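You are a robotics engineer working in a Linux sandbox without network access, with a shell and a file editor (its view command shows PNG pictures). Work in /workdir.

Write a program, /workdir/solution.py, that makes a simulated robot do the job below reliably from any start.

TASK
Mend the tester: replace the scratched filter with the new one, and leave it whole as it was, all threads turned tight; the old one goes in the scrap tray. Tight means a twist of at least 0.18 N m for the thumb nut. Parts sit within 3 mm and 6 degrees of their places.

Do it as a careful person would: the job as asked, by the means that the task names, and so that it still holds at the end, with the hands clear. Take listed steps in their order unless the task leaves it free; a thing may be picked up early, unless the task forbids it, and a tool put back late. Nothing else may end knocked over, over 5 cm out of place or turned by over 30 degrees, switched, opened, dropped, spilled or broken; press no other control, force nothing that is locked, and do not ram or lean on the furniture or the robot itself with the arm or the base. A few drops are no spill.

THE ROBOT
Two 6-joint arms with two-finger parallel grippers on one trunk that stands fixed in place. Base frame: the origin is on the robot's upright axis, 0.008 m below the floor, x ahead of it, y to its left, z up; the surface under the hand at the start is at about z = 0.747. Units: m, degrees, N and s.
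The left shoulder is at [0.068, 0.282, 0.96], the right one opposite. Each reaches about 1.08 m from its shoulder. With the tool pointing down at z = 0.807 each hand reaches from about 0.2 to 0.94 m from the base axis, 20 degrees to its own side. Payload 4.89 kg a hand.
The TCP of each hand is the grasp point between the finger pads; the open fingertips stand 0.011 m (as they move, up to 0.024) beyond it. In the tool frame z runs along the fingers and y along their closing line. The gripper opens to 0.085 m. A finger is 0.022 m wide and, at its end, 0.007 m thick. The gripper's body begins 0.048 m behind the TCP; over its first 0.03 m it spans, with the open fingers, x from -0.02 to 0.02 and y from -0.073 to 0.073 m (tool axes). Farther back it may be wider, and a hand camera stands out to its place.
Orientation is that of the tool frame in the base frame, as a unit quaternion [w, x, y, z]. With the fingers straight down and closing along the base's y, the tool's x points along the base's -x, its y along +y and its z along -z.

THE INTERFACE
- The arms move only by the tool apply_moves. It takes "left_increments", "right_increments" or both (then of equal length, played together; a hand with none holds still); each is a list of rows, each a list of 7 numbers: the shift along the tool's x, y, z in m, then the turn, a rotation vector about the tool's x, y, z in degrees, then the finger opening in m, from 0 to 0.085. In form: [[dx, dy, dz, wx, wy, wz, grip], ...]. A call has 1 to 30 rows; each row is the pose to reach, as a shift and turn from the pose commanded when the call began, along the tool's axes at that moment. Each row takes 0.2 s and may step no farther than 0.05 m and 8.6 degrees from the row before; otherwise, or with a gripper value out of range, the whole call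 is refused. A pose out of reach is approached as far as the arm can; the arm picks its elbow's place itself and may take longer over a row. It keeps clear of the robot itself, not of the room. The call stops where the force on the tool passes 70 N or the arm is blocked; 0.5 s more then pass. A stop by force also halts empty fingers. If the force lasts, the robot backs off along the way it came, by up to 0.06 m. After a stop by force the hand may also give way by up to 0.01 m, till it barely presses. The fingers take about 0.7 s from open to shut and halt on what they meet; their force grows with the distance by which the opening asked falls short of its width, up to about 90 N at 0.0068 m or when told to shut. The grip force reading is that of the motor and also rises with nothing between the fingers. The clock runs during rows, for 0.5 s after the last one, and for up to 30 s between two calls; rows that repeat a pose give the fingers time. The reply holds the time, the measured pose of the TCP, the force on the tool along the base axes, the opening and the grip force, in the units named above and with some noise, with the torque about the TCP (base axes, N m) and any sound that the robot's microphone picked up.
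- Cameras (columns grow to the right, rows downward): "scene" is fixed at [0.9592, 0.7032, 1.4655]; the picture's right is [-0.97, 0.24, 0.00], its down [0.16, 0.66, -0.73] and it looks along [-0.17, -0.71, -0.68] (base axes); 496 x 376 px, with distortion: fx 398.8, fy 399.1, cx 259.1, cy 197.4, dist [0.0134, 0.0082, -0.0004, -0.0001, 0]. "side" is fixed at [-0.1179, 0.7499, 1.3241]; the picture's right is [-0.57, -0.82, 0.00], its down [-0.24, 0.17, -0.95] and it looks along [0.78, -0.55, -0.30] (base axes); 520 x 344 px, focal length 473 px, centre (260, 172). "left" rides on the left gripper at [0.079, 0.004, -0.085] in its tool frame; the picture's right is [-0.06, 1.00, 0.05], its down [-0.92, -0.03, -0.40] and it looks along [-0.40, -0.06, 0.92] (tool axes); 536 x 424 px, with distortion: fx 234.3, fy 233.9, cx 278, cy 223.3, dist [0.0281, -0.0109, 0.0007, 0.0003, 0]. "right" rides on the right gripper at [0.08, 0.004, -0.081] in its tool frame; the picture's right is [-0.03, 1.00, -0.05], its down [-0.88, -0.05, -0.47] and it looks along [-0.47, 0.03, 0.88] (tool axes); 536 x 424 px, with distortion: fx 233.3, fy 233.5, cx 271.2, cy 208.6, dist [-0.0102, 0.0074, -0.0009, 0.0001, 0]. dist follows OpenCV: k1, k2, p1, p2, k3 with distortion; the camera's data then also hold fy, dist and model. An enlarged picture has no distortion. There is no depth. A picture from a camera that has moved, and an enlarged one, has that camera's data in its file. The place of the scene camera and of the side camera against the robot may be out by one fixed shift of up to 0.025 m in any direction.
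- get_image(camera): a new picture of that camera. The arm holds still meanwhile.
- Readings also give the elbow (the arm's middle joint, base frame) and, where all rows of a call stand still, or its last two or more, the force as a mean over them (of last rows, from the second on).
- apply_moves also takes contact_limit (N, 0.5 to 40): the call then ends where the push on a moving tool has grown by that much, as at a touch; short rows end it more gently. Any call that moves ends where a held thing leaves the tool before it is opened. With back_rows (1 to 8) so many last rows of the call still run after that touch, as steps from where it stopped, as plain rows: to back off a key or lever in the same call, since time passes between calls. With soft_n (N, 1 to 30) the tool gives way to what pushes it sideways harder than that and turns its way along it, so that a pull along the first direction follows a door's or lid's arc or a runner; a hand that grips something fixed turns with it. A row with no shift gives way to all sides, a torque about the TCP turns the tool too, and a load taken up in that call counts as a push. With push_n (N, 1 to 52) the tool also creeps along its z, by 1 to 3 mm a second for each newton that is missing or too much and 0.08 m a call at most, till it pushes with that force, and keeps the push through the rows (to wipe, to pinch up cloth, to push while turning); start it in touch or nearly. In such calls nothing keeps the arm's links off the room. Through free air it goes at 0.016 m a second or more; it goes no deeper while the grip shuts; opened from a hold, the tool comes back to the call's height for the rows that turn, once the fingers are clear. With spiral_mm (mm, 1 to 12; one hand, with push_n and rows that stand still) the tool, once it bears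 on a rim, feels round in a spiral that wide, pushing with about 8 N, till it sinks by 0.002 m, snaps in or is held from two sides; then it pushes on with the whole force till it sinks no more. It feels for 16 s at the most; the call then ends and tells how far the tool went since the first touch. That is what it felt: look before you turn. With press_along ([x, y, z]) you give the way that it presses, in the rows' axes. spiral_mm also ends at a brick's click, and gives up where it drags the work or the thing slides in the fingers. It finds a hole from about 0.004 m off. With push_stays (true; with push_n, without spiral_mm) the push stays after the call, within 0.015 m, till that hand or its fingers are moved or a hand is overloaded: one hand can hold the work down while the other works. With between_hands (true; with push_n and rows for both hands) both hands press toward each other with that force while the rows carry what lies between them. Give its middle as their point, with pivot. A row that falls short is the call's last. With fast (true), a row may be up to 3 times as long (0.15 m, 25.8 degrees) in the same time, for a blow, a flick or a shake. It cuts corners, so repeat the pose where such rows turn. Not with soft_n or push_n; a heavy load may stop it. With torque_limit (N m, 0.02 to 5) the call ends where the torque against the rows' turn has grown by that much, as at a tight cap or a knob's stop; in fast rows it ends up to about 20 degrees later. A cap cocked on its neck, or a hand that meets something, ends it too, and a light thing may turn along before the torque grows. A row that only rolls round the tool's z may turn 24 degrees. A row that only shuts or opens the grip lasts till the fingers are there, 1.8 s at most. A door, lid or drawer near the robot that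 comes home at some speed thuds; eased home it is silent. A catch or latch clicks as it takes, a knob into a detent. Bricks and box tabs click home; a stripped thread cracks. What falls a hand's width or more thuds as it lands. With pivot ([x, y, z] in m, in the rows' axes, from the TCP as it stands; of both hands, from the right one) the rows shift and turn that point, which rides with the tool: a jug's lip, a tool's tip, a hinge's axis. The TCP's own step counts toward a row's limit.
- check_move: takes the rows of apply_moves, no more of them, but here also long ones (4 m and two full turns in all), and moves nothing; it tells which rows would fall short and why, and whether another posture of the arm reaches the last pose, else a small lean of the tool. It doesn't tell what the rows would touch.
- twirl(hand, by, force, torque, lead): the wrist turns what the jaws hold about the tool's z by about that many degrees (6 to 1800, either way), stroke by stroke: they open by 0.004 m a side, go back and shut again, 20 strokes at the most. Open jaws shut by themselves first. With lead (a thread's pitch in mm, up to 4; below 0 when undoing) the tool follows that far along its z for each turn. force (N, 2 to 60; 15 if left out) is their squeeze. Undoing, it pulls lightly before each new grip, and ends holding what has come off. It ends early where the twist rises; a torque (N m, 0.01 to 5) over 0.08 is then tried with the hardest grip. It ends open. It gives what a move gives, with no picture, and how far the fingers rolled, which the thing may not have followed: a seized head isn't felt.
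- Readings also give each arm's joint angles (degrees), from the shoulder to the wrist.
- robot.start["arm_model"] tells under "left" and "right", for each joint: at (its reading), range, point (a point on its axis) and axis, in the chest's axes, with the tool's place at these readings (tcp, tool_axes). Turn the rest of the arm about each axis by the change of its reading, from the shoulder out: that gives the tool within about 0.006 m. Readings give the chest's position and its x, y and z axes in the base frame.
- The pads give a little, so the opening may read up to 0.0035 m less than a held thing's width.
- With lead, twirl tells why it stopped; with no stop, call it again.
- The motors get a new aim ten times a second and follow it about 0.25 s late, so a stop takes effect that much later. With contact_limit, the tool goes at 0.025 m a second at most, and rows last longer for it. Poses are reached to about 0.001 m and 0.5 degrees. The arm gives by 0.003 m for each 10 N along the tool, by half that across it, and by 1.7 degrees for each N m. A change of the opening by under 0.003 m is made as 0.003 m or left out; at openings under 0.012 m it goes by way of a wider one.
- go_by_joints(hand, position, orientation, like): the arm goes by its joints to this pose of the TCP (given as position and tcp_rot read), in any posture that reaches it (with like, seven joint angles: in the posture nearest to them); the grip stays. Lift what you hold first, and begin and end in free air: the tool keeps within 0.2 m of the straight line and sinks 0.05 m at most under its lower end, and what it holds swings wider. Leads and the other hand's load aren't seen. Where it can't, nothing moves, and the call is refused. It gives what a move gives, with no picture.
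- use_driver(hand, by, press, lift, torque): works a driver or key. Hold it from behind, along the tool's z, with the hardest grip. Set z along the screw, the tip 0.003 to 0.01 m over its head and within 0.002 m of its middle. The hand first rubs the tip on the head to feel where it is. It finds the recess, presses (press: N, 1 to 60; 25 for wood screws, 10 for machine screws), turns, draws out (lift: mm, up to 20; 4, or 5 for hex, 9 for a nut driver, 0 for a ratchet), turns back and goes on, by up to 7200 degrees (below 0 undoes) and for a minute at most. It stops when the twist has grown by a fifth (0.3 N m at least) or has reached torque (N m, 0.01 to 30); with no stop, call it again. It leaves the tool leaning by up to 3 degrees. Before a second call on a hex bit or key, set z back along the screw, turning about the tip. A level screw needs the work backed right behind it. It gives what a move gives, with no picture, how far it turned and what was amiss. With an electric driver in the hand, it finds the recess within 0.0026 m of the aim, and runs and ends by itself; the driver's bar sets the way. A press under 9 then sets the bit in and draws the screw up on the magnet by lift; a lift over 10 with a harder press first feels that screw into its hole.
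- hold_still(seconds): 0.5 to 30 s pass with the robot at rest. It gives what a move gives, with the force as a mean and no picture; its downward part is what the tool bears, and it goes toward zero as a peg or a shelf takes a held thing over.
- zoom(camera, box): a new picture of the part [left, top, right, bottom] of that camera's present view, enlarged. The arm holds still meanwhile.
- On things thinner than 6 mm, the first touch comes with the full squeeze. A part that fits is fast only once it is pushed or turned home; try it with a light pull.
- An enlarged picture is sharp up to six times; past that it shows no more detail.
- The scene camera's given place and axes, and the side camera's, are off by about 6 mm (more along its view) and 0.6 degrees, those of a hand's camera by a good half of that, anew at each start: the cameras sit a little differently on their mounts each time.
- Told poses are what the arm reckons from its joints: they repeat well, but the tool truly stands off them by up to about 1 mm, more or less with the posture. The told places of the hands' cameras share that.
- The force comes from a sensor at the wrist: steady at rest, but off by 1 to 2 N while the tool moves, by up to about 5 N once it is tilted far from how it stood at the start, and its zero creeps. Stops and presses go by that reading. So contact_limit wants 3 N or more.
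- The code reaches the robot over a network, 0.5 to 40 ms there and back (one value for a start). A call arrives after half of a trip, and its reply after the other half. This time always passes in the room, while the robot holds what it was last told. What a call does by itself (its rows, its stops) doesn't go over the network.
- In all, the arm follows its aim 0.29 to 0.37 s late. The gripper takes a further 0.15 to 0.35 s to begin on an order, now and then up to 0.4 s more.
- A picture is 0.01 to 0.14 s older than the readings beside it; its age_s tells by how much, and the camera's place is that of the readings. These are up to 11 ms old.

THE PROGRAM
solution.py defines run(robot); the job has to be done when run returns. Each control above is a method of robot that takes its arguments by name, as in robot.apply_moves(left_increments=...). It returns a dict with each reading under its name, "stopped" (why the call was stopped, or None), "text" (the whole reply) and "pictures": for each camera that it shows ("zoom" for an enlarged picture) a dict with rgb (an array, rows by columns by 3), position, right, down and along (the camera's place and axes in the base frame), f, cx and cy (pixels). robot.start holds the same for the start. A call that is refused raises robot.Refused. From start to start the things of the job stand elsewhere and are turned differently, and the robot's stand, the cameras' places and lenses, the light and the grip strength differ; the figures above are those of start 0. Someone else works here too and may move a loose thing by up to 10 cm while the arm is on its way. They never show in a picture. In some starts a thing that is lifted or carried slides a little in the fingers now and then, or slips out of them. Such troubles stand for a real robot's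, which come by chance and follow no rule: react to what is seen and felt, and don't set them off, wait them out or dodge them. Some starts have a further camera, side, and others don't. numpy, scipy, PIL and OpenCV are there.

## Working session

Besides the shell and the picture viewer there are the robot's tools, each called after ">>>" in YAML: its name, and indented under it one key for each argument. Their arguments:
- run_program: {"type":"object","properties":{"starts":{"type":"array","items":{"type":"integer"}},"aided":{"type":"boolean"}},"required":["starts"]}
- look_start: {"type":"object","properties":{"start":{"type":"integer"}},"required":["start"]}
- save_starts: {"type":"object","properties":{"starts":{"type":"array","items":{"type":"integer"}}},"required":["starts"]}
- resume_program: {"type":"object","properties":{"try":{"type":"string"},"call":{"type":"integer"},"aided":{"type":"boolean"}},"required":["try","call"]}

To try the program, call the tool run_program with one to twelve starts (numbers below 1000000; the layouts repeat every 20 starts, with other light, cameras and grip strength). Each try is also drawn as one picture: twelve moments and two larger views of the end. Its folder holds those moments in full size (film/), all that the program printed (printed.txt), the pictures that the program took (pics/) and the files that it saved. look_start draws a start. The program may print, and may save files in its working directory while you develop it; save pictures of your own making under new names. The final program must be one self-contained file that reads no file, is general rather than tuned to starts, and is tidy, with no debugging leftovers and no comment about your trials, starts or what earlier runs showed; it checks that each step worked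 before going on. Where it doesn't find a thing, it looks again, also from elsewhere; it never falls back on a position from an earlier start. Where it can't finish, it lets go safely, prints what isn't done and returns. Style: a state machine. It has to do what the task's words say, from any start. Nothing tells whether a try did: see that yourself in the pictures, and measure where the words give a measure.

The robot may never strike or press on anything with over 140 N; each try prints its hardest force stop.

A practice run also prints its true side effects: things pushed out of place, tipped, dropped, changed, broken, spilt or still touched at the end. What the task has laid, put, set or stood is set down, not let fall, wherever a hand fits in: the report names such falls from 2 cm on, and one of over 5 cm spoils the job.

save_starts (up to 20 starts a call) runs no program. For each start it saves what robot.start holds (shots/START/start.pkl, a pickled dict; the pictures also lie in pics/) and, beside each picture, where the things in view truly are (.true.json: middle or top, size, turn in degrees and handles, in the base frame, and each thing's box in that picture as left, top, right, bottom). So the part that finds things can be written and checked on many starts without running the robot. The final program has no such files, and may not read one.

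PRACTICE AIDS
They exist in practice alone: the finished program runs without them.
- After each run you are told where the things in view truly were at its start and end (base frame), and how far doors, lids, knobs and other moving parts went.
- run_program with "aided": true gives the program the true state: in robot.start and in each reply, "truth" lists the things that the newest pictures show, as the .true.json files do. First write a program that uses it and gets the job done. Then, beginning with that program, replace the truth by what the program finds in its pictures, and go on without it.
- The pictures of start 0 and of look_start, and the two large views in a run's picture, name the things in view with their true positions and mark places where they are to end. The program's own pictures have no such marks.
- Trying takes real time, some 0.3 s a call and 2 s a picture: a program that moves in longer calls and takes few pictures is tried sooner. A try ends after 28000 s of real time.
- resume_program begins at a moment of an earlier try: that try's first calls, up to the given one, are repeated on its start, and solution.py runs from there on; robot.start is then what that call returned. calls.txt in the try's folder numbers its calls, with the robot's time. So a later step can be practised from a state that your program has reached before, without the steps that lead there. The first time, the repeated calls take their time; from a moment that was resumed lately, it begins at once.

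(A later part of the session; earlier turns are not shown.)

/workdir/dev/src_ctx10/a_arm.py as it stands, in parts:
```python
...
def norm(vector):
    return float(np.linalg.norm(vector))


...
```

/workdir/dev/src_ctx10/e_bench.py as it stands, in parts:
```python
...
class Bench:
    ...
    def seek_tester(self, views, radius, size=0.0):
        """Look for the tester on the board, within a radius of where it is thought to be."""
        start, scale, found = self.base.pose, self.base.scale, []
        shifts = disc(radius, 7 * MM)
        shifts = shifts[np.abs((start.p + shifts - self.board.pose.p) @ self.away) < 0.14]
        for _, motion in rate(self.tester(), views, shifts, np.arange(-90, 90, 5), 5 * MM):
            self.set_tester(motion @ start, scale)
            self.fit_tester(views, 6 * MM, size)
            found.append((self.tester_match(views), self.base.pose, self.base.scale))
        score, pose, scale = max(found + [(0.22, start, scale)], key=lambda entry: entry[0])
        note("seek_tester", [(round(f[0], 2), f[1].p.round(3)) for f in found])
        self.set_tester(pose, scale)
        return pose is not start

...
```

```bash
cd /workdir && sed -i 's/        score, pose, scale = max(found + /        _, pose, scale = max(found + /' src/e_bench.py && python dev/build.py final && cp solution.py dev/final_v1.py
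```

```text
1980 lines
```

>>> run_program:
  starts: [200,201,202,203,204,205,206,207,208,209]

```text
start 200: the program ran to its end; ended at 1026 s after 594 calls; force stops 0; side effects: none; picture: runs/039_start200/film.png
truly, at the start (base frame, m): tester base middle [0.877, 0.11, 0.818], turned -101.0 degrees; new filter middle [0.983, 0.058, 0.763], turned 33.0 degrees; stage plate middle [0.877, 0.11, 0.804], turned -101.0 degrees; eyepiece bridge middle [0.877, 0.11, 0.869], turned -101.0 degrees; spacer tube middle [0.889, 0.166, 0.833], turned -101.0 degrees; spacer tube middle [0.866, 0.055, 0.833], turned -101.0 degrees; thumb nut middle [0.889, 0.166, 0.874], turned 58.0 degrees; thumb nut middle [0.866, 0.055, 0.874], turned 120.0 degrees; scratched filter middle [0.877, 0.11, 0.794], turned -101.0 degrees; scrap top [0.909, -0.178, 0.762], turned -83.0 degrees
truly, at the end (base frame, m): tester base middle [0.878, 0.112, 0.818], turned -102.0 degrees; new filter middle [0.879, 0.112, 0.794], turned -42.0 degrees; stage plate middle [0.879, 0.112, 0.804], turned -102.0 degrees; eyepiece bridge middle [0.879, 0.112, 0.869], turned -102.0 degrees; spacer tube middle [0.89, 0.167, 0.833], turned -102.0 degrees; spacer tube middle [0.867, 0.057, 0.833], turned 153.0 degrees; thumb nut middle [0.89, 0.167, 0.874], turned -138.0 degrees; thumb nut middle [0.867, 0.056, 0.874], turned -81.0 degrees; scratched filter middle [0.908, -0.178, 0.767], turned -129.0 degrees; scrap top [0.909, -0.178, 0.762], turned -83.0 degrees

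start 201: the program ran to its end; ended at 1012 s after 594 calls; force stops 0; side effects: none; picture: runs/039_start201/film.png
truly, at the start (base frame, m): tester base middle [0.84, 0.082, 0.806], turned -57.0 degrees; new filter middle [0.968, 0.124, 0.752], turned -131.0 degrees; stage plate middle [0.84, 0.082, 0.792], turned -57.0 degrees; eyepiece bridge middle [0.84, 0.082, 0.856], turned -57.0 degrees; spacer tube middle [0.809, 0.128, 0.822], turned -57.0 degrees; spacer tube middle [0.87, 0.035, 0.822], turned -57.0 degrees; thumb nut middle [0.809, 0.128, 0.863], turned 116.0 degrees; thumb nut middle [0.87, 0.035, 0.862], turned 75.0 degrees; scratched filter middle [0.84, 0.082, 0.782], turned -57.0 degrees; scrap top [1.004, -0.15, 0.751], turned -32.0 degrees; yellow t-shirt middle [0.613, 0.489, 0.768], its own corners (two of the hem, then the upper outer ends) [[0.568, 0.555, 0.738], [0.612, 0.497, 0.738], [0.554, 0.396, 0.738], [0.65, 0.576, 0.738]], the middle of its top edge [0.637, 0.406, 0.742], 21% lying open
truly, at the end (base frame, m): tester base middle [0.84, 0.081, 0.806], turned -57.0 degrees; new filter middle [0.84, 0.08, 0.782], turned 136.0 degrees; stage plate middle [0.839, 0.081, 0.792], turned -56.0 degrees; eyepiece bridge middle [0.84, 0.081, 0.856], turned -57.0 degrees; spacer tube middle [0.809, 0.128, 0.821], turned -57.0 degrees; spacer tube middle [0.87, 0.035, 0.821], turned -56.0 degrees; thumb nut middle [0.809, 0.128, 0.861], turned -34.0 degrees; thumb nut middle [0.87, 0.035, 0.861], turned -127.0 degrees; scratched filter middle [1.004, -0.149, 0.756], turned 133.0 degrees; scrap top [1.004, -0.15, 0.751], turned -32.0 degrees; yellow t-shirt middle [0.613, 0.489, 0.768], its own corners (two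 of the hem, then the upper outer ends) [[0.568, 0.555, 0.738], [0.612, 0.497, 0.738], [0.554, 0.396, 0.738], [0.65, 0.576, 0.738]], the middle of its top edge [0.637, 0.406, 0.742], 21% lying open

start 202: the program ran to its end; ended at 1512 s after 544 calls; force stops 0; side effects: none; picture: runs/039_start202/film.png
truly, at the start (base frame, m): tester base middle [0.64, -0.255, 0.815], turned -103.0 degrees; new filter middle [0.818, -0.251, 0.758], turned 127.0 degrees; stage plate middle [0.64, -0.255, 0.8], turned -103.0 degrees; eyepiece bridge middle [0.64, -0.255, 0.868], turned -103.0 degrees; spacer tube middle [0.653, -0.198, 0.831], turned -103.0 degrees; spacer tube middle [0.627, -0.312, 0.831], turned -103.0 degrees; thumb nut middle [0.654, -0.198, 0.875], turned 106.0 degrees; thumb nut middle [0.627, -0.312, 0.876], turned -21.0 degrees; scratched filter middle [0.64, -0.255, 0.789], turned -103.0 degrees; scrap top [0.651, -0.421, 0.756], turned 113.0 degrees; scrap tray middle [0.651, -0.421, 0.763], turned 113.0 degrees; teal cloth middle [0.588, -0.69, 0.765], its own corners [[0.592, -0.647, 0.746], [0.51, -0.638, 0.76], [0.575, -0.636, 0.795], [0.718, -0.725, 0.742]], 18% lying open
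truly, at the end (base frame, m): tester base middle [0.587, -0.244, 0.815], turned -130.0 degrees; new filter middle [0.818, -0.251, 0.758], turned 127.0 degrees; stage plate middle [0.587, -0.244, 0.8], turned -130.0 degrees; eyepiece bridge middle [0.732, 0.078, 0.772], turned -106.0 degrees; spacer tube middle [0.713, -0.125, 0.779], turned -91.0 degrees; spacer tube middle [0.646, -0.333, 0.761], turned -140.0 degrees; thumb nut middle [0.74, -0.297, 0.759], turned -16.0 degrees; thumb nut middle [0.551, -0.366, 0.759], turned -35.0 degrees; scratched filter middle [0.586, -0.244, 0.789], turned -130.0 degrees; scrap top [0.653, -0.424, 0.756], turned 114.0 degrees; scrap tray middle [0.653, -0.424, 0.763], turned 114.0 degrees
carry: stopped on the way: stopped in row 8 (right hand): the held thing left the tool; the commanded pose is now the measured one
search: the spacer tube was not found
search: the spacer tube was not found
search: the spacer tube was not found
Not done: the spacer tube was not taken off and set aside.
Not done: the stage plate was not taken off and set aside.
Not done: the scratched filter was not put in the scrap tray.
Not done: the new filter was not fitted.
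Not done: the stage plate was not fitted.
Not done: the spacer tube was not fitted.
Not done: the spacer tube was not fitted.
Not done: the eyepiece bridge was not fitted.
Not done: the thumb nut was not fitted.
Not done: the thumb nut was not fitted.
Not done: the eyepiece bridge was not brought back, with the whole tester, to where it stood.

start 203: the program ran to its end; ended at 997 s after 574 calls; force stops 0; side effects: none; picture: runs/039_start203/film.png
truly, at the start (base frame, m): tester base middle [0.694, -0.093, 0.808], turned -108.0 degrees; new filter middle [0.708, -0.242, 0.753], turned -136.0 degrees; stage plate middle [0.694, -0.093, 0.794], turned -108.0 degrees; eyepiece bridge middle [0.694, -0.093, 0.858], turned -108.0 degrees; spacer tube middle [0.711, -0.04, 0.823], turned -108.0 degrees; spacer tube middle [0.676, -0.147, 0.823], turned -108.0 degrees; thumb nut middle [0.711, -0.04, 0.864], turned 18.0 degrees; thumb nut middle [0.676, -0.147, 0.864], turned 85.0 degrees; scratched filter middle [0.694, -0.093, 0.783], turned -108.0 degrees; scrap top [0.694, -0.381, 0.752], turned -72.0 degrees; scrap tray middle [0.694, -0.381, 0.759], turned -72.0 degrees; work board middle [0.708, -0.109, 0.749], turned -95.0 degrees; teal cloth middle [0.68, -0.56, 0.761], its own corners [[0.677, -0.517, 0.742], [0.594, -0.523, 0.756], [0.658, -0.51, 0.791], [0.815, -0.571, 0.738]], 18% lying open
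truly, at the end (base frame, m): tester base middle [0.693, -0.095, 0.808], turned -108.0 degrees; new filter middle [0.693, -0.095, 0.783], turned -149.0 degrees; stage plate middle [0.693, -0.095, 0.794], turned -108.0 degrees; eyepiece bridge middle [0.694, -0.095, 0.858], turned -108.0 degrees; spacer tube middle [0.711, -0.042, 0.823], turned -109.0 degrees; spacer tube middle [0.676, -0.149, 0.823], turned -100.0 degrees; thumb nut middle [0.711, -0.042, 0.863], turned 132.0 degrees; thumb nut middle [0.676, -0.148, 0.863], turned -149.0 degrees; scratched filter middle [0.694, -0.381, 0.757], turned -176.0 degrees; scrap top [0.694, -0.381, 0.752], turned -72.0 degrees; scrap tray middle [0.694, -0.381, 0.759], turned -72.0 degrees

start 204: the program ran to its end; ended at 977 s after 565 calls; force stops 0; side effects: none; picture: runs/039_start204/film.png
truly, at the start (base frame, m): tester base middle [0.733, 0.089, 0.805], turned -92.0 degrees; new filter middle [0.694, -0.062, 0.749], turned -136.0 degrees; stage plate middle [0.733, 0.089, 0.79], turned -92.0 degrees; eyepiece bridge middle [0.733, 0.089, 0.857], turned -92.0 degrees; spacer tube middle [0.736, 0.147, 0.821], turned -92.0 degrees; spacer tube middle [0.731, 0.031, 0.821], turned -92.0 degrees; thumb nut middle [0.736, 0.147, 0.862], turned -92.0 degrees; thumb nut middle [0.731, 0.031, 0.862], turned -92.0 degrees; scratched filter middle [0.733, 0.089, 0.78], turned -92.0 degrees; scrap top [0.749, -0.195, 0.747], turned -101.0 degrees; scrap tray middle [0.749, -0.195, 0.754], turned -101.0 degrees; yellow t-shirt middle [0.683, 0.567, 0.764], its own corners (two of the hem, then the upper outer ends) [[0.68, 0.646, 0.734], [0.687, 0.574, 0.734], [0.585, 0.518, 0.733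], [0.761, 0.621, 0.733]], the middle of its top edge [0.66, 0.483, 0.737], 21% lying open; work board middle [0.688, 0.017, 0.744], turned -84.0 degrees
truly, at the end (base frame, m): tester base middle [0.734, 0.09, 0.805], turned -93.0 degrees; new filter middle [0.733, 0.09, 0.78], turned -112.0 degrees; stage plate middle [0.734, 0.09, 0.79], turned -94.0 degrees; eyepiece bridge middle [0.734, 0.091, 0.857], turned -93.0 degrees; spacer tube middle [0.737, 0.148, 0.821], turned -93.0 degrees; spacer tube middle [0.731, 0.032, 0.821], turned -94.0 degrees; thumb nut middle [0.737, 0.148, 0.862], turned 139.0 degrees; thumb nut middle [0.73, 0.032, 0.862], turned -149.0 degrees; scratched filter middle [0.751, -0.195, 0.753], turned -116.0 degrees; scrap top [0.749, -0.195, 0.747], turned -101.0 degrees; teal cloth middle [0.662, -0.51, 0.756], its own corners [[0.658, -0.467, 0.737], [0.575, -0.476, 0.751], [0.638, -0.46, 0.786], [0.797, -0.516, 0.733]], 18% lying open

start 205: the program ran to its end; ended at 1038 s after 596 calls; force stops 0; side effects: none; picture: runs/039_start205/film.png
truly, at the start (base frame, m): tester base middle [0.848, 0.061, 0.815], turned -87.0 degrees; new filter middle [0.915, 0.176, 0.758], turned -144.0 degrees; stage plate middle [0.848, 0.061, 0.8], turned -87.0 degrees; eyepiece bridge middle [0.848, 0.061, 0.868], turned -87.0 degrees; spacer tube middle [0.845, 0.12, 0.831], turned -87.0 degrees; spacer tube middle [0.851, 0.002, 0.831], turned -87.0 degrees; thumb nut middle [0.845, 0.12, 0.874], turned -87.0 degrees; thumb nut middle [0.851, 0.002, 0.875], turned 9.0 degrees; scratched filter middle [0.848, 0.061, 0.79], turned -87.0 degrees; scrap top [0.913, -0.151, 0.756], turned 172.0 degrees
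truly, at the end (base frame, m): tester base middle [0.848, 0.061, 0.815], turned -87.0 degrees; new filter middle [0.848, 0.061, 0.79], turned -105.0 degrees; stage plate middle [0.849, 0.061, 0.8], turned -87.0 degrees; eyepiece bridge middle [0.849, 0.061, 0.868], turned -87.0 degrees; spacer tube middle [0.846, 0.12, 0.831], turned -87.0 degrees; spacer tube middle [0.851, 0.002, 0.831], turned -87.0 degrees; thumb nut middle [0.846, 0.12, 0.874], turned -165.0 degrees; thumb nut middle [0.851, 0.002, 0.874], turned -43.0 degrees; scratched filter middle [0.913, -0.153, 0.762], turned -38.0 degrees; scrap top [0.913, -0.151, 0.756], turned 172.0 degrees

start 206: the program ran to its end; ended at 944 s after 543 calls; force stops 0; side effects: none; picture: runs/039_start206/film.png
truly, at the start (base frame, m): tester base middle [0.705, -0.054, 0.822], turned -82.0 degrees; new filter middle [0.735, -0.257, 0.765], turned -41.0 degrees; stage plate middle [0.705, -0.054, 0.807], turned -82.0 degrees; eyepiece bridge middle [0.705, -0.054, 0.874], turned -82.0 degrees; spacer tube middle [0.697, 0.004, 0.838], turned -82.0 degrees; spacer tube middle [0.713, -0.112, 0.838], turned -82.0 degrees; thumb nut middle [0.697, 0.004, 0.88], turned -82.0 degrees; thumb nut middle [0.713, -0.112, 0.88], turned -82.0 degrees; scratched filter middle [0.705, -0.054, 0.796], turned -82.0 degrees; scrap top [0.662, -0.393, 0.763], turned 123.0 degrees; scrap tray middle [0.662, -0.393, 0.77], turned 123.0 degrees; work board middle [0.696, -0.12, 0.761], turned -99.0 degrees; teal cloth middle [0.577, -0.578, 0.772], its own corners [[0.582, -0.535, 0.754], [0.5, -0.525, 0.767], [0.565, -0.524, 0.802], [0.707, -0.615, 0.75]], 18% lying open; leaflet middle [0.974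, -0.145, 0.881], turned -102.0 degrees
truly, at the end (base frame, m): tester base middle [0.705, -0.053, 0.822], turned -83.0 degrees; new filter middle [0.705, -0.054, 0.796], turned 21.0 degrees; stage plate middle [0.705, -0.053, 0.807], turned -83.0 degrees; eyepiece bridge middle [0.706, -0.053, 0.874], turned -83.0 degrees; spacer tube middle [0.698, 0.005, 0.838], turned -82.0 degrees; spacer tube middle [0.713, -0.111, 0.838], turned -83.0 degrees; thumb nut middle [0.698, 0.005, 0.88], turned 85.0 degrees; thumb nut middle [0.713, -0.111, 0.88], turned 85.0 degrees; scratched filter middle [0.663, -0.392, 0.769], turned -162.0 degrees; scrap top [0.662, -0.393, 0.763], turned 123.0 degrees; teal cloth middle [0.577, -0.578, 0.772], its own corners [[0.582, -0.535, 0.754], [0.5, -0.525, 0.767], [0.565, -0.524, 0.802], [0.707, -0.615, 0.75]], 18% lying open; scrap tray middle [0.662, -0.393, 0.77], turned 123.0 degrees

start 207: the program ran to its end; ended at 933 s after 551 calls; force stops 0; side effects: none; picture: runs/039_start207/film.png
truly, at the start (base frame, m): tester base middle [0.789, 0.093, 0.804], turned -111.0 degrees; new filter middle [0.899, -0.057, 0.748], turned -39.0 degrees; stage plate middle [0.789, 0.093, 0.789], turned -111.0 degrees; eyepiece bridge middle [0.789, 0.093, 0.855], turned -111.0 degrees; spacer tube middle [0.81, 0.147, 0.819], turned -111.0 degrees; spacer tube middle [0.768, 0.039, 0.819], turned -111.0 degrees; thumb nut middle [0.81, 0.147, 0.861], turned -111.0 degrees; thumb nut middle [0.768, 0.039, 0.861], turned -111.0 degrees; scratched filter middle [0.789, 0.093, 0.779], turned -111.0 degrees; scrap top [0.866, -0.166, 0.746], turned 16.0 degrees; work board middle [0.779, 0.085, 0.744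], turned -70.0 degrees
truly, at the end (base frame, m): tester base middle [0.79, 0.094, 0.804], turned -111.0 degrees; new filter middle [0.79, 0.093, 0.779], turned -35.0 degrees; stage plate middle [0.79, 0.094, 0.789], turned -111.0 degrees; eyepiece bridge middle [0.79, 0.095, 0.855], turned -111.0 degrees; spacer tube middle [0.81, 0.148, 0.819], turned -111.0 degrees; spacer tube middle [0.769, 0.04, 0.819], turned -114.0 degrees; thumb nut middle [0.811, 0.148, 0.861], turned -73.0 degrees; thumb nut middle [0.769, 0.04, 0.861], turned -70.0 degrees; scratched filter middle [0.868, -0.165, 0.752], turned -178.0 degrees; scrap top [0.867, -0.166, 0.746], turned 16.0 degrees

start 208: the program ran to its end; ended at 1017 s after 588 calls; force stops 0; side effects: none; picture: runs/039_start208/film.png
truly, at the start (base frame, m): tester base middle [0.694, 0.046, 0.821], turned -91.0 degrees; new filter middle [0.713, -0.084, 0.765], turned 159.0 degrees; stage plate middle [0.694, 0.046, 0.806], turned -91.0 degrees; eyepiece bridge middle [0.694, 0.046, 0.872], turned -91.0 degrees; spacer tube middle [0.695, 0.103, 0.836], turned -91.0 degrees; spacer tube middle [0.694, -0.01, 0.836], turned -91.0 degrees; thumb nut middle [0.695, 0.103, 0.878], turned 131.0 degrees; thumb nut middle [0.694, -0.01, 0.879], turned 26.0 degrees; scratched filter middle [0.694, 0.046, 0.796], turned -91.0 degrees; scrap top [0.699, -0.229, 0.764], turned -17.0 degrees; scrap tray middle [0.699, -0.229, 0.77], turned -17.0 degrees; work board middle [0.712, 0.037, 0.761], turned -91.0 degrees; yellow t-shirt middle [0.698, 0.534, 0.781], its own corners (two of the hem, then the upper outer ends) [[0.694, 0.613, 0.751], [0.702, 0.541, 0.751], [0.599, 0.486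, 0.75], [0.776, 0.588, 0.75]], the middle of its top edge [0.674, 0.45, 0.754], 21% lying open
truly, at the end (base frame, m): tester base middle [0.694, 0.047, 0.821], turned -91.0 degrees; new filter middle [0.694, 0.047, 0.796], turned 23.0 degrees; stage plate middle [0.693, 0.047, 0.806], turned -91.0 degrees; eyepiece bridge middle [0.694, 0.047, 0.872], turned -91.0 degrees; spacer tube middle [0.696, 0.104, 0.836], turned -91.0 degrees; spacer tube middle [0.693, -0.011, 0.836], turned -91.0 degrees; thumb nut middle [0.695, 0.104, 0.877], turned 148.0 degrees; thumb nut middle [0.693, -0.01, 0.877], turned 108.0 degrees; scratched filter middle [0.701, -0.229, 0.769], turned -92.0 degrees; scrap top [0.699, -0.229, 0.764], turned -17.0 degrees; teal cloth middle [0.673, -0.543, 0.773], its own corners [[0.669, -0.5, 0.754], [0.586, -0.509, 0.768], [0.649, -0.493, 0.803], [0.809, -0.549, 0.75]], 18% lying open; yellow t-shirt middle [0.698, 0.534, 0.781], its own corners (two of the hem, then the upper outer ends) [[0.694, 0.613, 0.751], [0.702, 0.541, 0.751], [0.599, 0.486, 0.75], [0.776, 0.588, 0.75]], the middle of its top edge [0.674, 0.45, 0.754], 21% lying open
insert: the eyepiece bridge slipped out

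start 209: the program ran to its end; ended at 1175 s after 675 calls; force stops 0; side effects: none; picture: runs/039_start209/film.png
truly, at the start (base frame, m): tester base middle [0.873, 0.096, 0.82], turned -92.0 degrees; new filter middle [0.922, -0.078, 0.765], turned 68.0 degrees; stage plate middle [0.873, 0.096, 0.805], turned -92.0 degrees; eyepiece bridge middle [0.873, 0.096, 0.87], turned -92.0 degrees; spacer tube middle [0.875, 0.152, 0.835], turned -92.0 degrees; spacer tube middle [0.871, 0.04, 0.835], turned -92.0 degrees; thumb nut middle [0.875, 0.152, 0.875], turned 27.0 degrees; thumb nut middle [0.871, 0.04, 0.875], turned -92.0 degrees; scratched filter middle [0.873, 0.096, 0.795], turned -92.0 degrees; scrap top [0.918, -0.169, 0.763], turned -17.0 degrees
truly, at the end (base frame, m): tester base middle [0.873, 0.096, 0.82], turned -93.0 degrees; new filter middle [0.874, 0.097, 0.795], turned 56.0 degrees; stage plate middle [0.874, 0.096, 0.805], turned -93.0 degrees; eyepiece bridge middle [0.874, 0.097, 0.87], turned -93.0 degrees; spacer tube middle [0.876, 0.153, 0.835], turned -93.0 degrees; spacer tube middle [0.87, 0.04, 0.835], turned -93.0 degrees; thumb nut middle [0.876, 0.152, 0.875], turned 59.0 degrees; thumb nut middle [0.871, 0.04, 0.875], turned -37.0 degrees; scratched filter middle [0.921, -0.167, 0.769], turned -49.0 degrees; scrap top [0.918, -0.168, 0.763], turned -17.0 degrees
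carry: stopped on the way: stopped in row 11 (left hand): the held thing left the tool; the commanded pose is now the measured one
```

View /workdir/runs/039_start202/film.png

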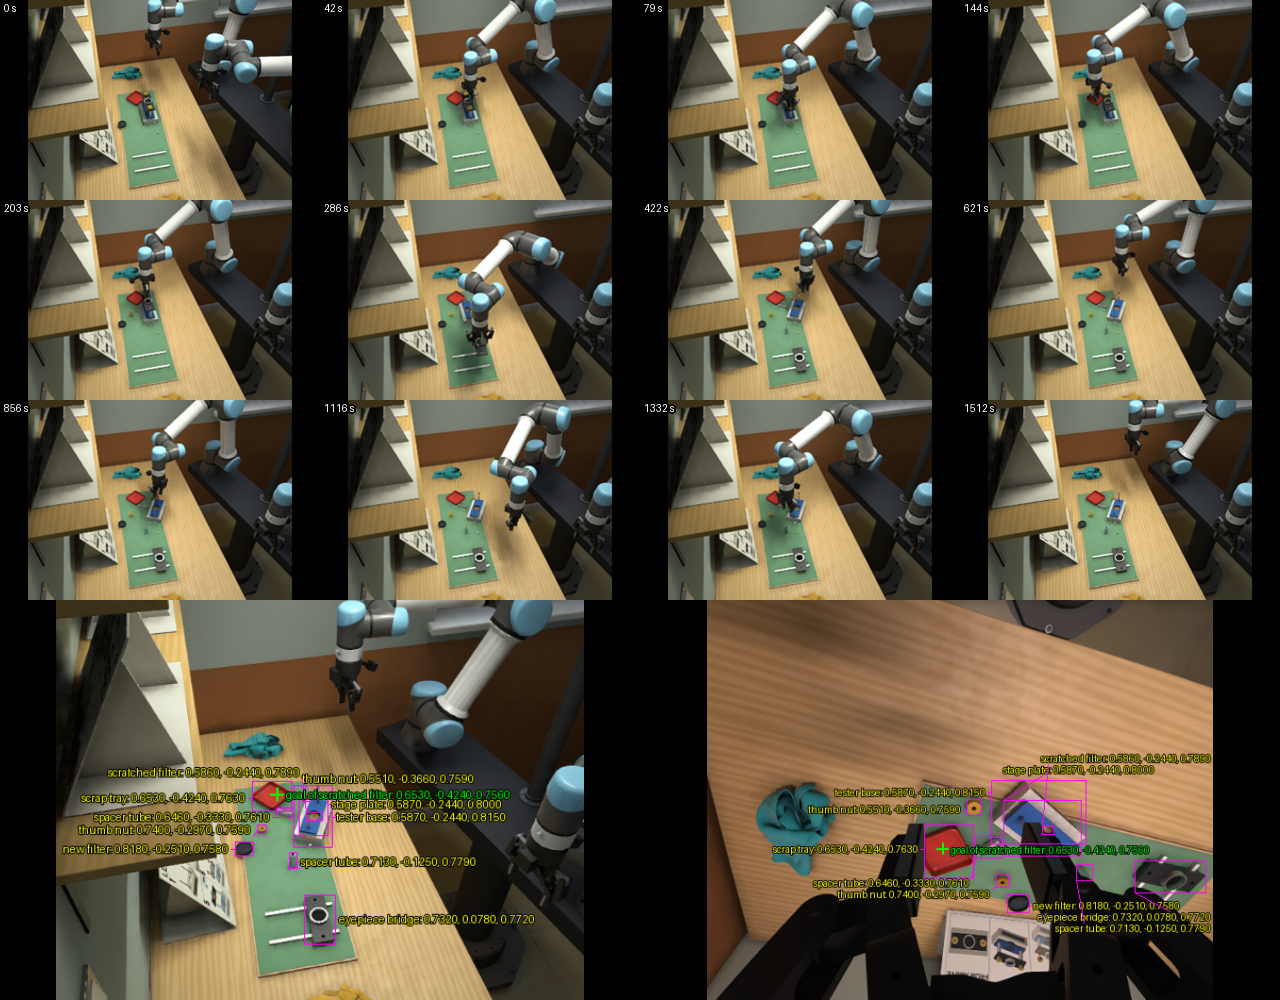

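```bash
cd /workdir && ls runs/039_start202 runs/039_start202/pics | head -400 | tr '\n' ' '; echo; sed -n 1,5p runs/039_start202/calls.txt | cut -c1-400; cat dev/show.py
```

```text
runs/039_start202: calls.txt film film.png pics printed.txt solution.py  runs/039_start202/pics: 000_left.json 000_left.png 000_right.json 000_right.png 000_scene.json 000_scene.png 000_side.json 000_side.png 002_left.json 002_left.png 005_right.json 005_right.png 009_zoom.json 009_zoom.png 012_zoom.json 012_zoom.png 014_zoom.json 014_zoom.png 017_zoom.json 017_zoom.png 026_right.json 026_right.png 027_zoom.json 027_zoom.png 028_zoom.json 028_zoom.png 078_zoom.json 078_zoom.png 088_right.json 088_right.png 089_zoom.json 089_zoom.png 097_zoom.json 097_zoom.png 102_right.json 102_right.png 103_zoom.json 103_zoom.png 104_zoom.json 104_zoom.png 144_zoom.json 144_zoom.png 155_right.json 155_right.png 156_zoom.json 156_zoom.png 163_zoom.json 163_zoom.png 167_right.json 167_right.png 168_zoom.json 168_zoom.png 169_zoom.json 169_zoom.png 181_right.json 181_right.png 182_zoom.json 182_zoom.png 189_zoom.json 189_zoom.png 194_right.json 194_right.png 195_zoom.json 195_zoom.png 196_zoom.json 196_zoom.png 208_right.json 208_right.png 209_zoom.json 209_zoom.png 216_zoom.json 216_zoom.png 219_right.json 219_right.png 220_zoom.json 220_zoom.png 221_zoom.json 221_zoom.png 236_zoom.json 236_zoom.png 238_zoom.json 238_zoom.png 240_zoom.json 240_zoom.png 242_zoom.json 242_zoom.png 245_right.json 245_right.png 247_right.json 247_right.png 249_right.json 249_right.png 251_right.json 251_right.png 254_zoom.json 254_zoom.png 256_zoom.json 256_zoom.png 258_zoom.json 258_zoom.png 260_zoom.json 260_zoom.png 262_zoom.json 262_zoom.png 265_zoom.json 265_zoom.png 267_zoom.json 267_zoom.png 269_zoom.json 269_zoom.png 272_right.json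 272_right.png 274_right.json 274_right.png 276_right.json 276_right.png 278_right.json 278_right.png 282_right.json 282_right.png 284_right.json 284_right.png 286_right.json 286_right.png 288_right.json 288_right.png 291_zoom.json 291_zoom.png 293_zoom.json 293_zoom.png 295_zoom.json 295_zoom.png 297_zoom.json 297_zoom.png 299_right.json 299_right.png 301_right.json 301_right.png 303_right.json 303_right.png 306_right.json 306_right.png 308_zoom.json 308_zoom.png 310_zoom.json 310_zoom.png 313_zoom.json 313_zoom.png 315_zoom.json 315_zoom.png 317_zoom.json 317_zoom.png 319_zoom.json 319_zoom.png 321_zoom.json 321_zoom.png 323_zoom.json 323_zoom.png 326_zoom.json 326_zoom.png 328_zoom.json 328_zoom.png 330_zoom.json 330_zoom.png 332_zoom.json 332_zoom.png 335_zoom.json 335_zoom.png 337_zoom.json 337_zoom.png 339_zoom.json 339_zoom.png 341_zoom.json 341_zoom.png 345_right.json 345_right.png 347_right.json 347_right.png 349_right.json 349_right.png 351_right.json 351_right.png 356_zoom.json 356_zoom.png 358_zoom.json 358_zoom.png 360_zoom.json 360_zoom.png 362_zoom.json 362_zoom.png 364_right.json 364_right.png 366_right.json 366_right.png 368_right.json 368_right.png 370_right.json 370_right.png 373_zoom.json 373_zoom.png 375_zoom.json 375_zoom.png 377_zoom.json 377_zoom.png 379_zoom.json 379_zoom.png 381_zoom.json 381_zoom.png 383_zoom.json 383_zoom.png 385_zoom.json 385_zoom.png 387_zoom.json 387_zoom.png 390_zoom.json 390_zoom.png 392_zoom.json 392_zoom.png 394_zoom.json 394_zoom.png 396_zoom.json 396_zoom.png 398_zoom.json 398_zoom.png 400_zoom.json 400_zoom.png 402_zoom.json 402_zoom.png 404_zoom.json 404_zoom.png 406_right.json 406_right.png 409_right.json 409_right.png 411_right.json 411_right.png 413_right.json 413_right.png 416_right.json 416_right.png 418_right.json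 418_right.png 420_right.json 420_right.png 422_right.json 422_right.png 425_zoom.json 425_zoom.png 427_zoom.json 427_zoom.png 429_zoom.json 429_zoom.png 431_zoom.json 431_zoom.png 434_zoom.json 434_zoom.png 436_zoom.json 436_zoom.png 438_zoom.json 438_zoom.png 440_zoom.json 440_zoom.png 442_right.json 442_right.png 444_right.json 444_right.png 446_right.json 446_right.png 448_right.json 448_right.png 451_zoom.json 451_zoom.png 453_zoom.json 453_zoom.png 455_zoom.json 455_zoom.png 457_zoom.json 457_zoom.png 459_zoom.json 459_zoom.png 461_zoom.json 461_zoom.png 463_zoom.json 463_zoom.png 465_zoom.json 465_zoom.png 468_right.json 468_right.png 470_right.json 470_right.png 472_right.json 472_right.png 474_right.json 474_right.png 479_zoom.json 479_zoom.png 481_zoom.json 481_zoom.png 483_zoom.json 483_zoom.png 485_zoom.json 485_zoom.png 487_zoom.json 487_zoom.png 489_zoom.json 489_zoom.png 491_zoom.json 491_zoom.png 493_zoom.json 493_zoom.png 496_right.json 496_right.png 498_right.json 498_right.png 501_right.json 501_right.png 503_right.json 503_right.png 505_zoom.json 505_zoom.png 507_zoom.json 507_zoom.png 509_zoom.json 509_zoom.png 511_zoom.json 511_zoom.png 513_zoom.json 513_zoom.png 515_zoom.json 515_zoom.png 517_zoom.json 517_zoom.png 519_zoom.json 519_zoom.png 522_zoom.json 522_zoom.png 524_zoom.json 524_zoom.png 526_zoom.json 526_zoom.png 528_zoom.json 528_zoom.png 530_right.json 530_right.png 532_right.json 532_right.png 534_right.json 534_right.png 536_right.json 536_right.png 539_right.json 539_right.png 541_right.json 541_right.png 544_right.json 544_right.png 546_right.json 546_right.png 548_zoom.json 548_zoom.png 550_zoom.json 550_zoom.png 552_zoom.json 552_zoom.png 554_zoom.json 554_zoom.png 556_right.json 556_right.png 558_right.json 558_right.png 560_right.json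 560_right.png 562_right.json 562_right.png 566_zoom.json 566_zoom.png 568_zoom.json 568_zoom.png 570_zoom.json 570_zoom.png 572_zoom.json 572_zoom.png 574_zoom.json 574_zoom.png 576_zoom.json 576_zoom.png 578_zoom.json 578_zoom.png 580_zoom.json 580_zoom.png 583_zoom.json 
1 4.6 s apply_moves
2 4.6 s get_image
3 6.7 s apply_moves
4 6.7 s get_image
5 14.7 s apply_moves
exec(open('/workdir/dev/env.py').read())
ims=[];nc=3;k=1;over=True
for a in sys.argv[1:]:
    if 'start' in a: r=Run(a)
    elif a[0]=='c': nc=int(a[1:])
    elif a[0]=='k': k=float(a[1:])
    elif a=='raw': over=False
    elif a=='over': over=True
    else: ims.append(r.show(int(a.rstrip('b')),k,over,a.endswith('b')))
mont(ims,min(nc,len(ims)))
```

```bash
cd /workdir && cat > dev/pm.py <<'E'
import sys,glob,cv2,numpy as np
run=sys.argv[1]; nc=int(sys.argv[2]); ims=[]
for n in sys.argv[3:]:
    f=glob.glob(f'/workdir/runs/{run}/pics/{int(n):03d}_*.png')[0]; im=cv2.imread(f); im=(255*(im/255)**0.7).astype(np.uint8)
    im=cv2.resize(im,(536,424)); cv2.putText(im,n,(4,16),0,0.55,(0,255,255)); ims.append(im)
while len(ims)%nc: ims.append(ims[0]*0)
cv2.imwrite('/workdir/dev/a.png',np.vstack([np.hstack(ims[i:i+nc]) for i in range(0,len(ims),nc)]))
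E
python dev/pm.py 039_start202 3 102 155 167 181 194 208 219 220 236; sed -n 135,225p runs/039_start202/calls.txt | tr '\n' ';'
```

```text
135 270.9 s apply_moves;136 270.9 s get_image;137 271.0 s zoom;138 271.2 s zoom;139 272.4 s apply_moves;140 273.7 s apply_moves;141 275.7 s apply_moves;142 277.0 s apply_moves;143 278.2 s apply_moves;144 280.2 s apply_moves;145 281.5 s apply_moves;146 282.6 s apply_moves;147 286.2 s apply_moves;148 288.2 s apply_moves;149 288.2 s get_image;150 288.3 s zoom;151 289.4 s apply_moves;152 291.2 s apply_moves;153 294.0 s apply_moves;154 295.2 s apply_moves;155 296.4 s apply_moves;156 298.1 s apply_moves;157 298.1 s zoom;158 299.7 s apply_moves;159 300.8 s apply_moves;160 305.0 s apply_moves;161 305.0 s get_image;162 305.2 s zoom;163 305.3 s zoom;164 306.2 s apply_moves;165 307.4 s apply_moves;166 310.6 s apply_moves;167 311.9 s apply_moves;168 313.3 s apply_moves;169 317.4 s apply_moves;170 318.6 s apply_moves;171 319.5 s apply_moves;172 321.1 s apply_moves;173 323.2 s apply_moves;174 323.2 s get_image;175 323.3 s zoom;176 324.1 s apply_moves;177 326.0 s apply_moves;178 328.8 s apply_moves;179 330.0 s apply_moves;180 331.4 s apply_moves;181 333.1 s apply_moves;182 333.1 s zoom;183 334.5 s apply_moves;184 337.0 s apply_moves;185 337.0 s get_image;186 337.1 s zoom;187 337.2 s zoom;188 338.1 s apply_moves;189 339.4 s apply_moves;190 342.6 s apply_moves;191 343.8 s apply_moves;192 345.5 s apply_moves;193 349.5 s apply_moves;194 350.7 s apply_moves;195 351.7 s apply_moves;196 353.9 s apply_moves;197 355.1 s apply_moves;198 356.4 s apply_moves;199 359.2 s apply_moves;200 359.2 s zoom;201 363.3 s apply_moves;202 363.3 s zoom;203 366.0 s apply_moves;204 366.0 s zoom;205 370.1 s apply_moves;206 370.1 s zoom;207 384.3 s apply_moves;208 384.3 s get_image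;209 388.4 s apply_moves;210 388.4 s get_image;211 391.1 s apply_moves;212 391.1 s get_image;213 395.2 s apply_moves;214 395.2 s get_image;215 421.5 s apply_moves;216 421.5 s zoom;217 425.6 s apply_moves;218 425.6 s zoom;219 428.3 s apply_moves;220 428.3 s zoom;221 432.4 s apply_moves;222 432.4 s zoom;223 441.1 s apply_moves;224 441.1 s zoom;225 445.2 s apply_moves;
```

View /workdir/dev/a.png

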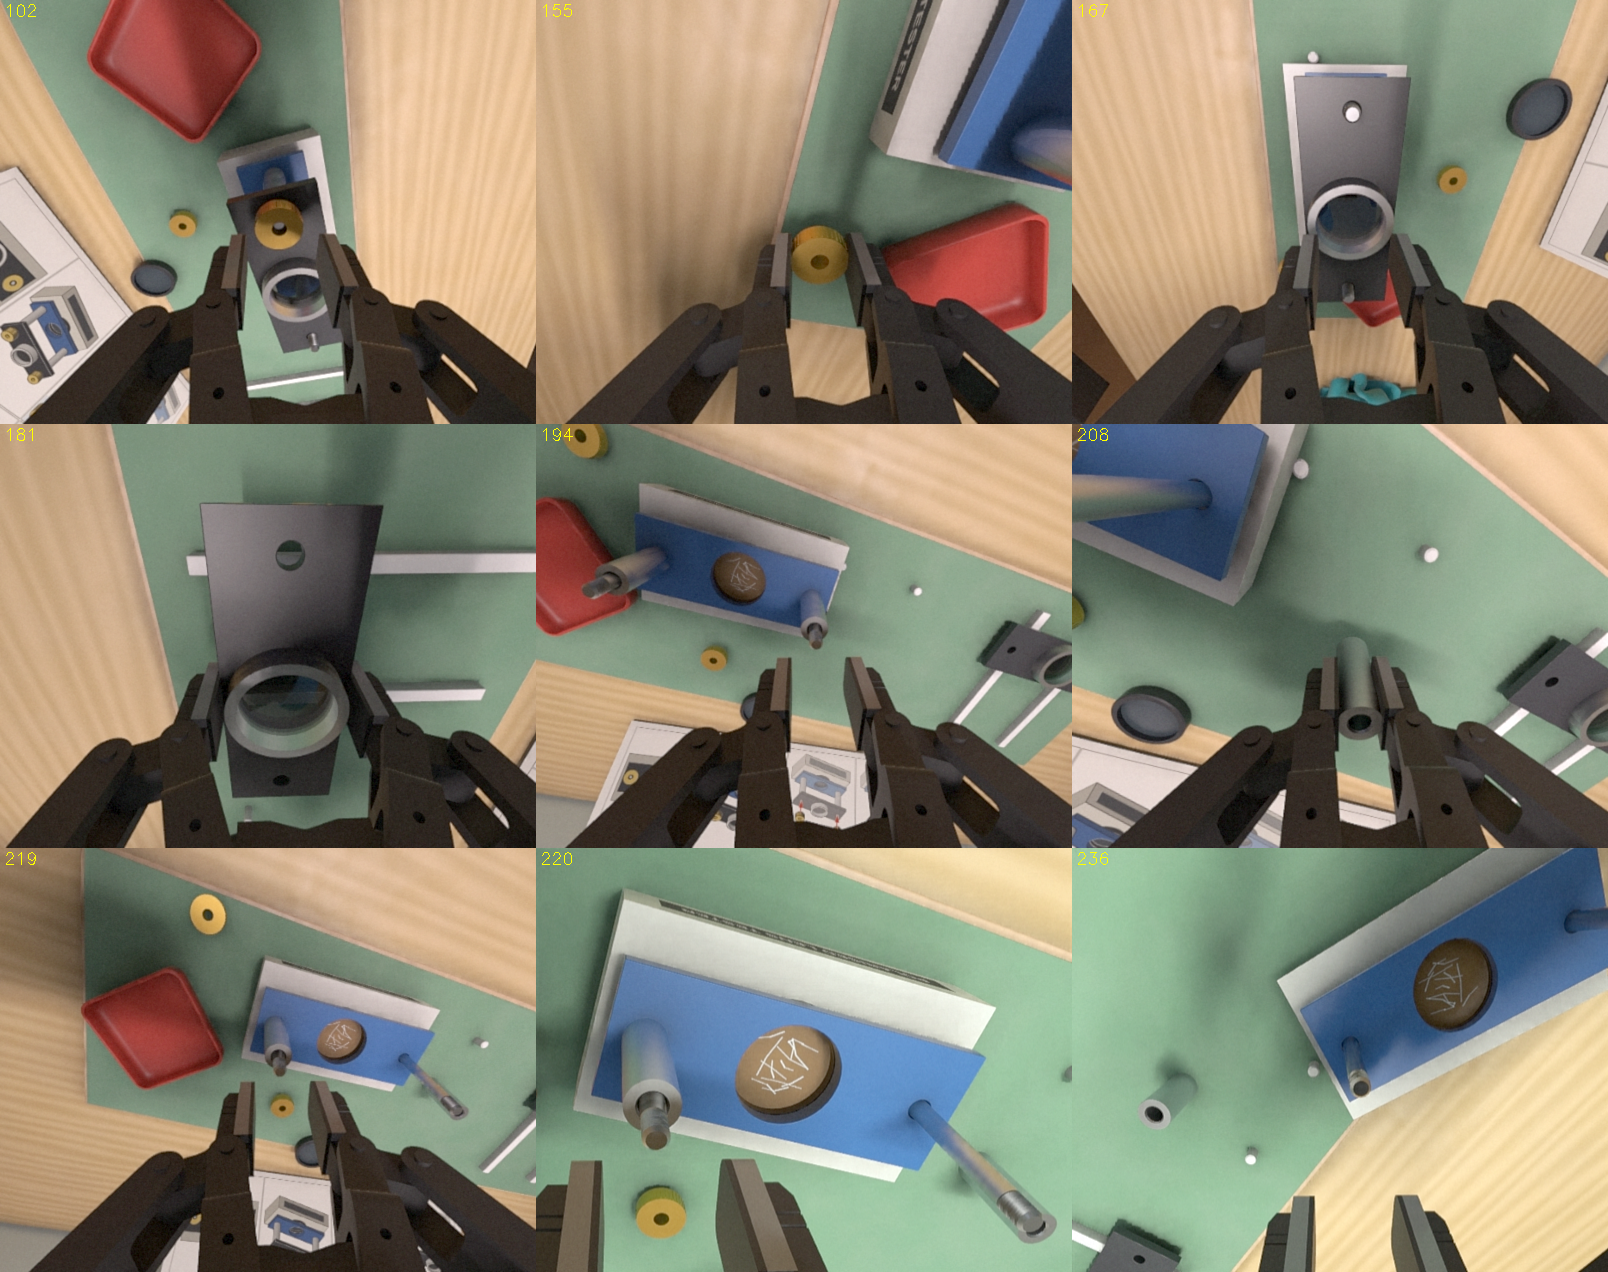

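```bash
cd /workdir && cat > solution.py <<'E'
def run(robot):
    s=robot.start
    print(s['text'][:700])
    o=robot.get_image(camera='right')
    for t in o['truth']:
        if t['name'] in('spacer tube','tester base'): print(t['name'],t.get('centre'),t.get('yaw'),t.get('tilt'),t.get('size'))
    robot.get_image(camera='scene')
E
```

```text
(no output)
```

>>> resume_program:
  try: "039_start202"
  call: 195
  aided: true

```text
start 202: the program ran to its end; ended at 352 s after 2 calls; force stops 0; side effects: pt spacer1 is still touched; picture: runs/040_start202/film.png
truly, at the start (base frame, m): tester base middle [0.64, -0.255, 0.815], turned -103.0 degrees; new filter middle [0.818, -0.251, 0.758], turned 127.0 degrees; stage plate middle [0.64, -0.255, 0.8], turned -103.0 degrees; eyepiece bridge middle [0.64, -0.255, 0.868], turned -103.0 degrees; spacer tube middle [0.653, -0.198, 0.831], turned -103.0 degrees; spacer tube middle [0.627, -0.312, 0.831], turned -103.0 degrees; thumb nut middle [0.654, -0.198, 0.875], turned 106.0 degrees; thumb nut middle [0.627, -0.312, 0.876], turned -21.0 degrees; scratched filter middle [0.64, -0.255, 0.789], turned -103.0 degrees; scrap top [0.651, -0.421, 0.756], turned 113.0 degrees; scrap tray middle [0.651, -0.421, 0.763], turned 113.0 degrees; teal cloth middle [0.588, -0.69, 0.765], its own corners [[0.592, -0.647, 0.746], [0.51, -0.638, 0.76], [0.575, -0.636, 0.795], [0.718, -0.725, 0.742]], 18% lying open
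truly, at the end (base frame, m): tester base middle [0.64, -0.255, 0.815], turned -103.0 degrees; new filter middle [0.818, -0.251, 0.758], turned 127.0 degrees; stage plate middle [0.64, -0.255, 0.8], turned -103.0 degrees; eyepiece bridge middle [0.732, 0.078, 0.772], turned -106.0 degrees; spacer tube middle [0.713, -0.125, 0.779], turned -91.0 degrees; spacer tube middle [0.627, -0.312, 0.901], turned -104.0 degrees; thumb nut middle [0.74, -0.297, 0.759], turned -16.0 degrees; thumb nut middle [0.551, -0.366, 0.759], turned -35.0 degrees; scratched filter middle [0.64, -0.255, 0.789], turned -103.0 degrees; scrap top [0.651, -0.421, 0.756], turned 113.0 degrees; scrap tray middle [0.651, -0.421, 0.763], turned 113.0 degrees; work board middle [0.721, -0.153, 0.754], turned -106.0 degrees; leaflet middle [0.987, -0.235, 0.874], turned -102.0 degrees; teal cloth middle [0.588, -0.69, 0.765], its own corners [[0.592, -0.647, 0.746], [0.51, -0.638, 0.76], [0.575, -0.636, 0.795], [0.718, -0.725, 0.742]], 18% lying open
clock: 351.7
left_position: [0.4, 0.3901, 1.0797]
left_tcp_rot: [0.0, 0.0, 1.0, 0.0]
left_contact_force: [-0.5, 0.3, 0.1]
left_ft_torque: [-0.03, -0.08, 0.01]
left_width: 0.0853
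left_gripper_force: 0.1
left_joint angles: [-18.1, -24.7, 0.0, 118.3, 93.6, 90.0, -18.0]
left_elbow: [-0.107, 0.358, 1.346]
right_position: [0.6256, -0.3125, 0.9312]
right_tcp_rot: [-0.002, -0.014, 1.0, 0.001]
right_contact_force: [0.3, -1.3, 0.1]
right_ft_torque: [0.17, 0.02, -0.03]
right_width: 0.0169
right_gripper_force: 39.2
right_joint angles: [-2.7, 16.4, 0.0, 103.3, 119.5, 89.9, -4.3]
right_elbow: [0.1801, -0.419, 1.3679]
right joints allow a turn about the tool's z of: [180.0, -170.0]
chest position: [0.0, -0
tester base [0.64, -0.255, 0.815] -103.0 0 [0.157, 0.088, 0.125]
spacer tube [0.713, -0.125, 0.779] -91.0 0 [0.018, 0.018, 0.054]
spacer tube [0.627, -0.312, 0.901] -104.0 0 [0.018, 0.018, 0.054]
```

```bash
cd /workdir && python - <<'E'
import glob,re
import numpy as np
n=0
for f in sorted(glob.glob('runs/0[1-3]*/log.txt')):
    for l in open(f):
        if l.startswith('hold '):
            m=re.match(r'hold (.*) \[(.*)\] (\S+) (\S+)',l)
            if not m: continue
            n+=1
            v=np.array(m[2].split(),float)
            if np.linalg.norm(v)>3 or float(m[4])<0.45: print(f[5:18],m[1],v,m[3],m[4])
print(n)
E
```

```text
011_start8/lo scratched filter [ 0.57 -0.02 -1.44] [-0.   -3.51 -0.  ] 0.63 0.78
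018_start16/l stage plate [-0.5  0.2  4.2] 0.8 0.71
018_start24/l stage plate [-0.  -0.1  7.3] 0.0 0.86
023_start105/ stage plate [ 0.1 -0.3  5. ] 0.7 0.84
025_start110/ eyepiece bridge [-0.6 -0.1  3.9] 0.7 0.83
025_start114/ eyepiece bridge [-0.1 -0.2  4. ] 0.2 0.9
027_start138/ spacer tube [-0.4 -0.2 -3.2] 5.7 0.85
028_start140/ new filter [-2.2  0.2  2.1] 3.9 0.69
029_start151/ stage plate [-0.2  0.3  4.8] 0.3 0.9
029_start154/ thumb nut [0.1 0.2 3. ] 0.3 0.96
029_start160/ spacer tube [-0.1  0.1 -3. ] 0.2 0.89
029_start165/ stage plate [0.6 0.2 3.7] 0.2 0.88
032_start143/ eyepiece bridge [-0.5  0.1  5.3] 0.3 0.9
032_start149/ thumb nut [-0.8 -0.   3.7] 0.4 0.98
032_start149/ scratched filter [-0.3 -0.1 -5.5] 0.6 0.66
032_start180/ stage plate [-0.6 -0.1  5.8] 0.8 0.68
032_start180/ thumb nut [-0.2 -0.   3.8] 0.1 0.97
032_start180/ thumb nut [0.1 0.  3.8] 0.0 0.99
034_start182/ spacer tube [-2.3  0.1 -2.2] 8.3 0.57
034_start182/ spacer tube [-3.6  0.2  7.3] 0.9 0.78
034_start188/ stage plate [-0.7 -0.1  3. ] 2.6 0.79
034_start188/ thumb nut [-0.5  0.   3.6] 0.2 0.97
1528
```

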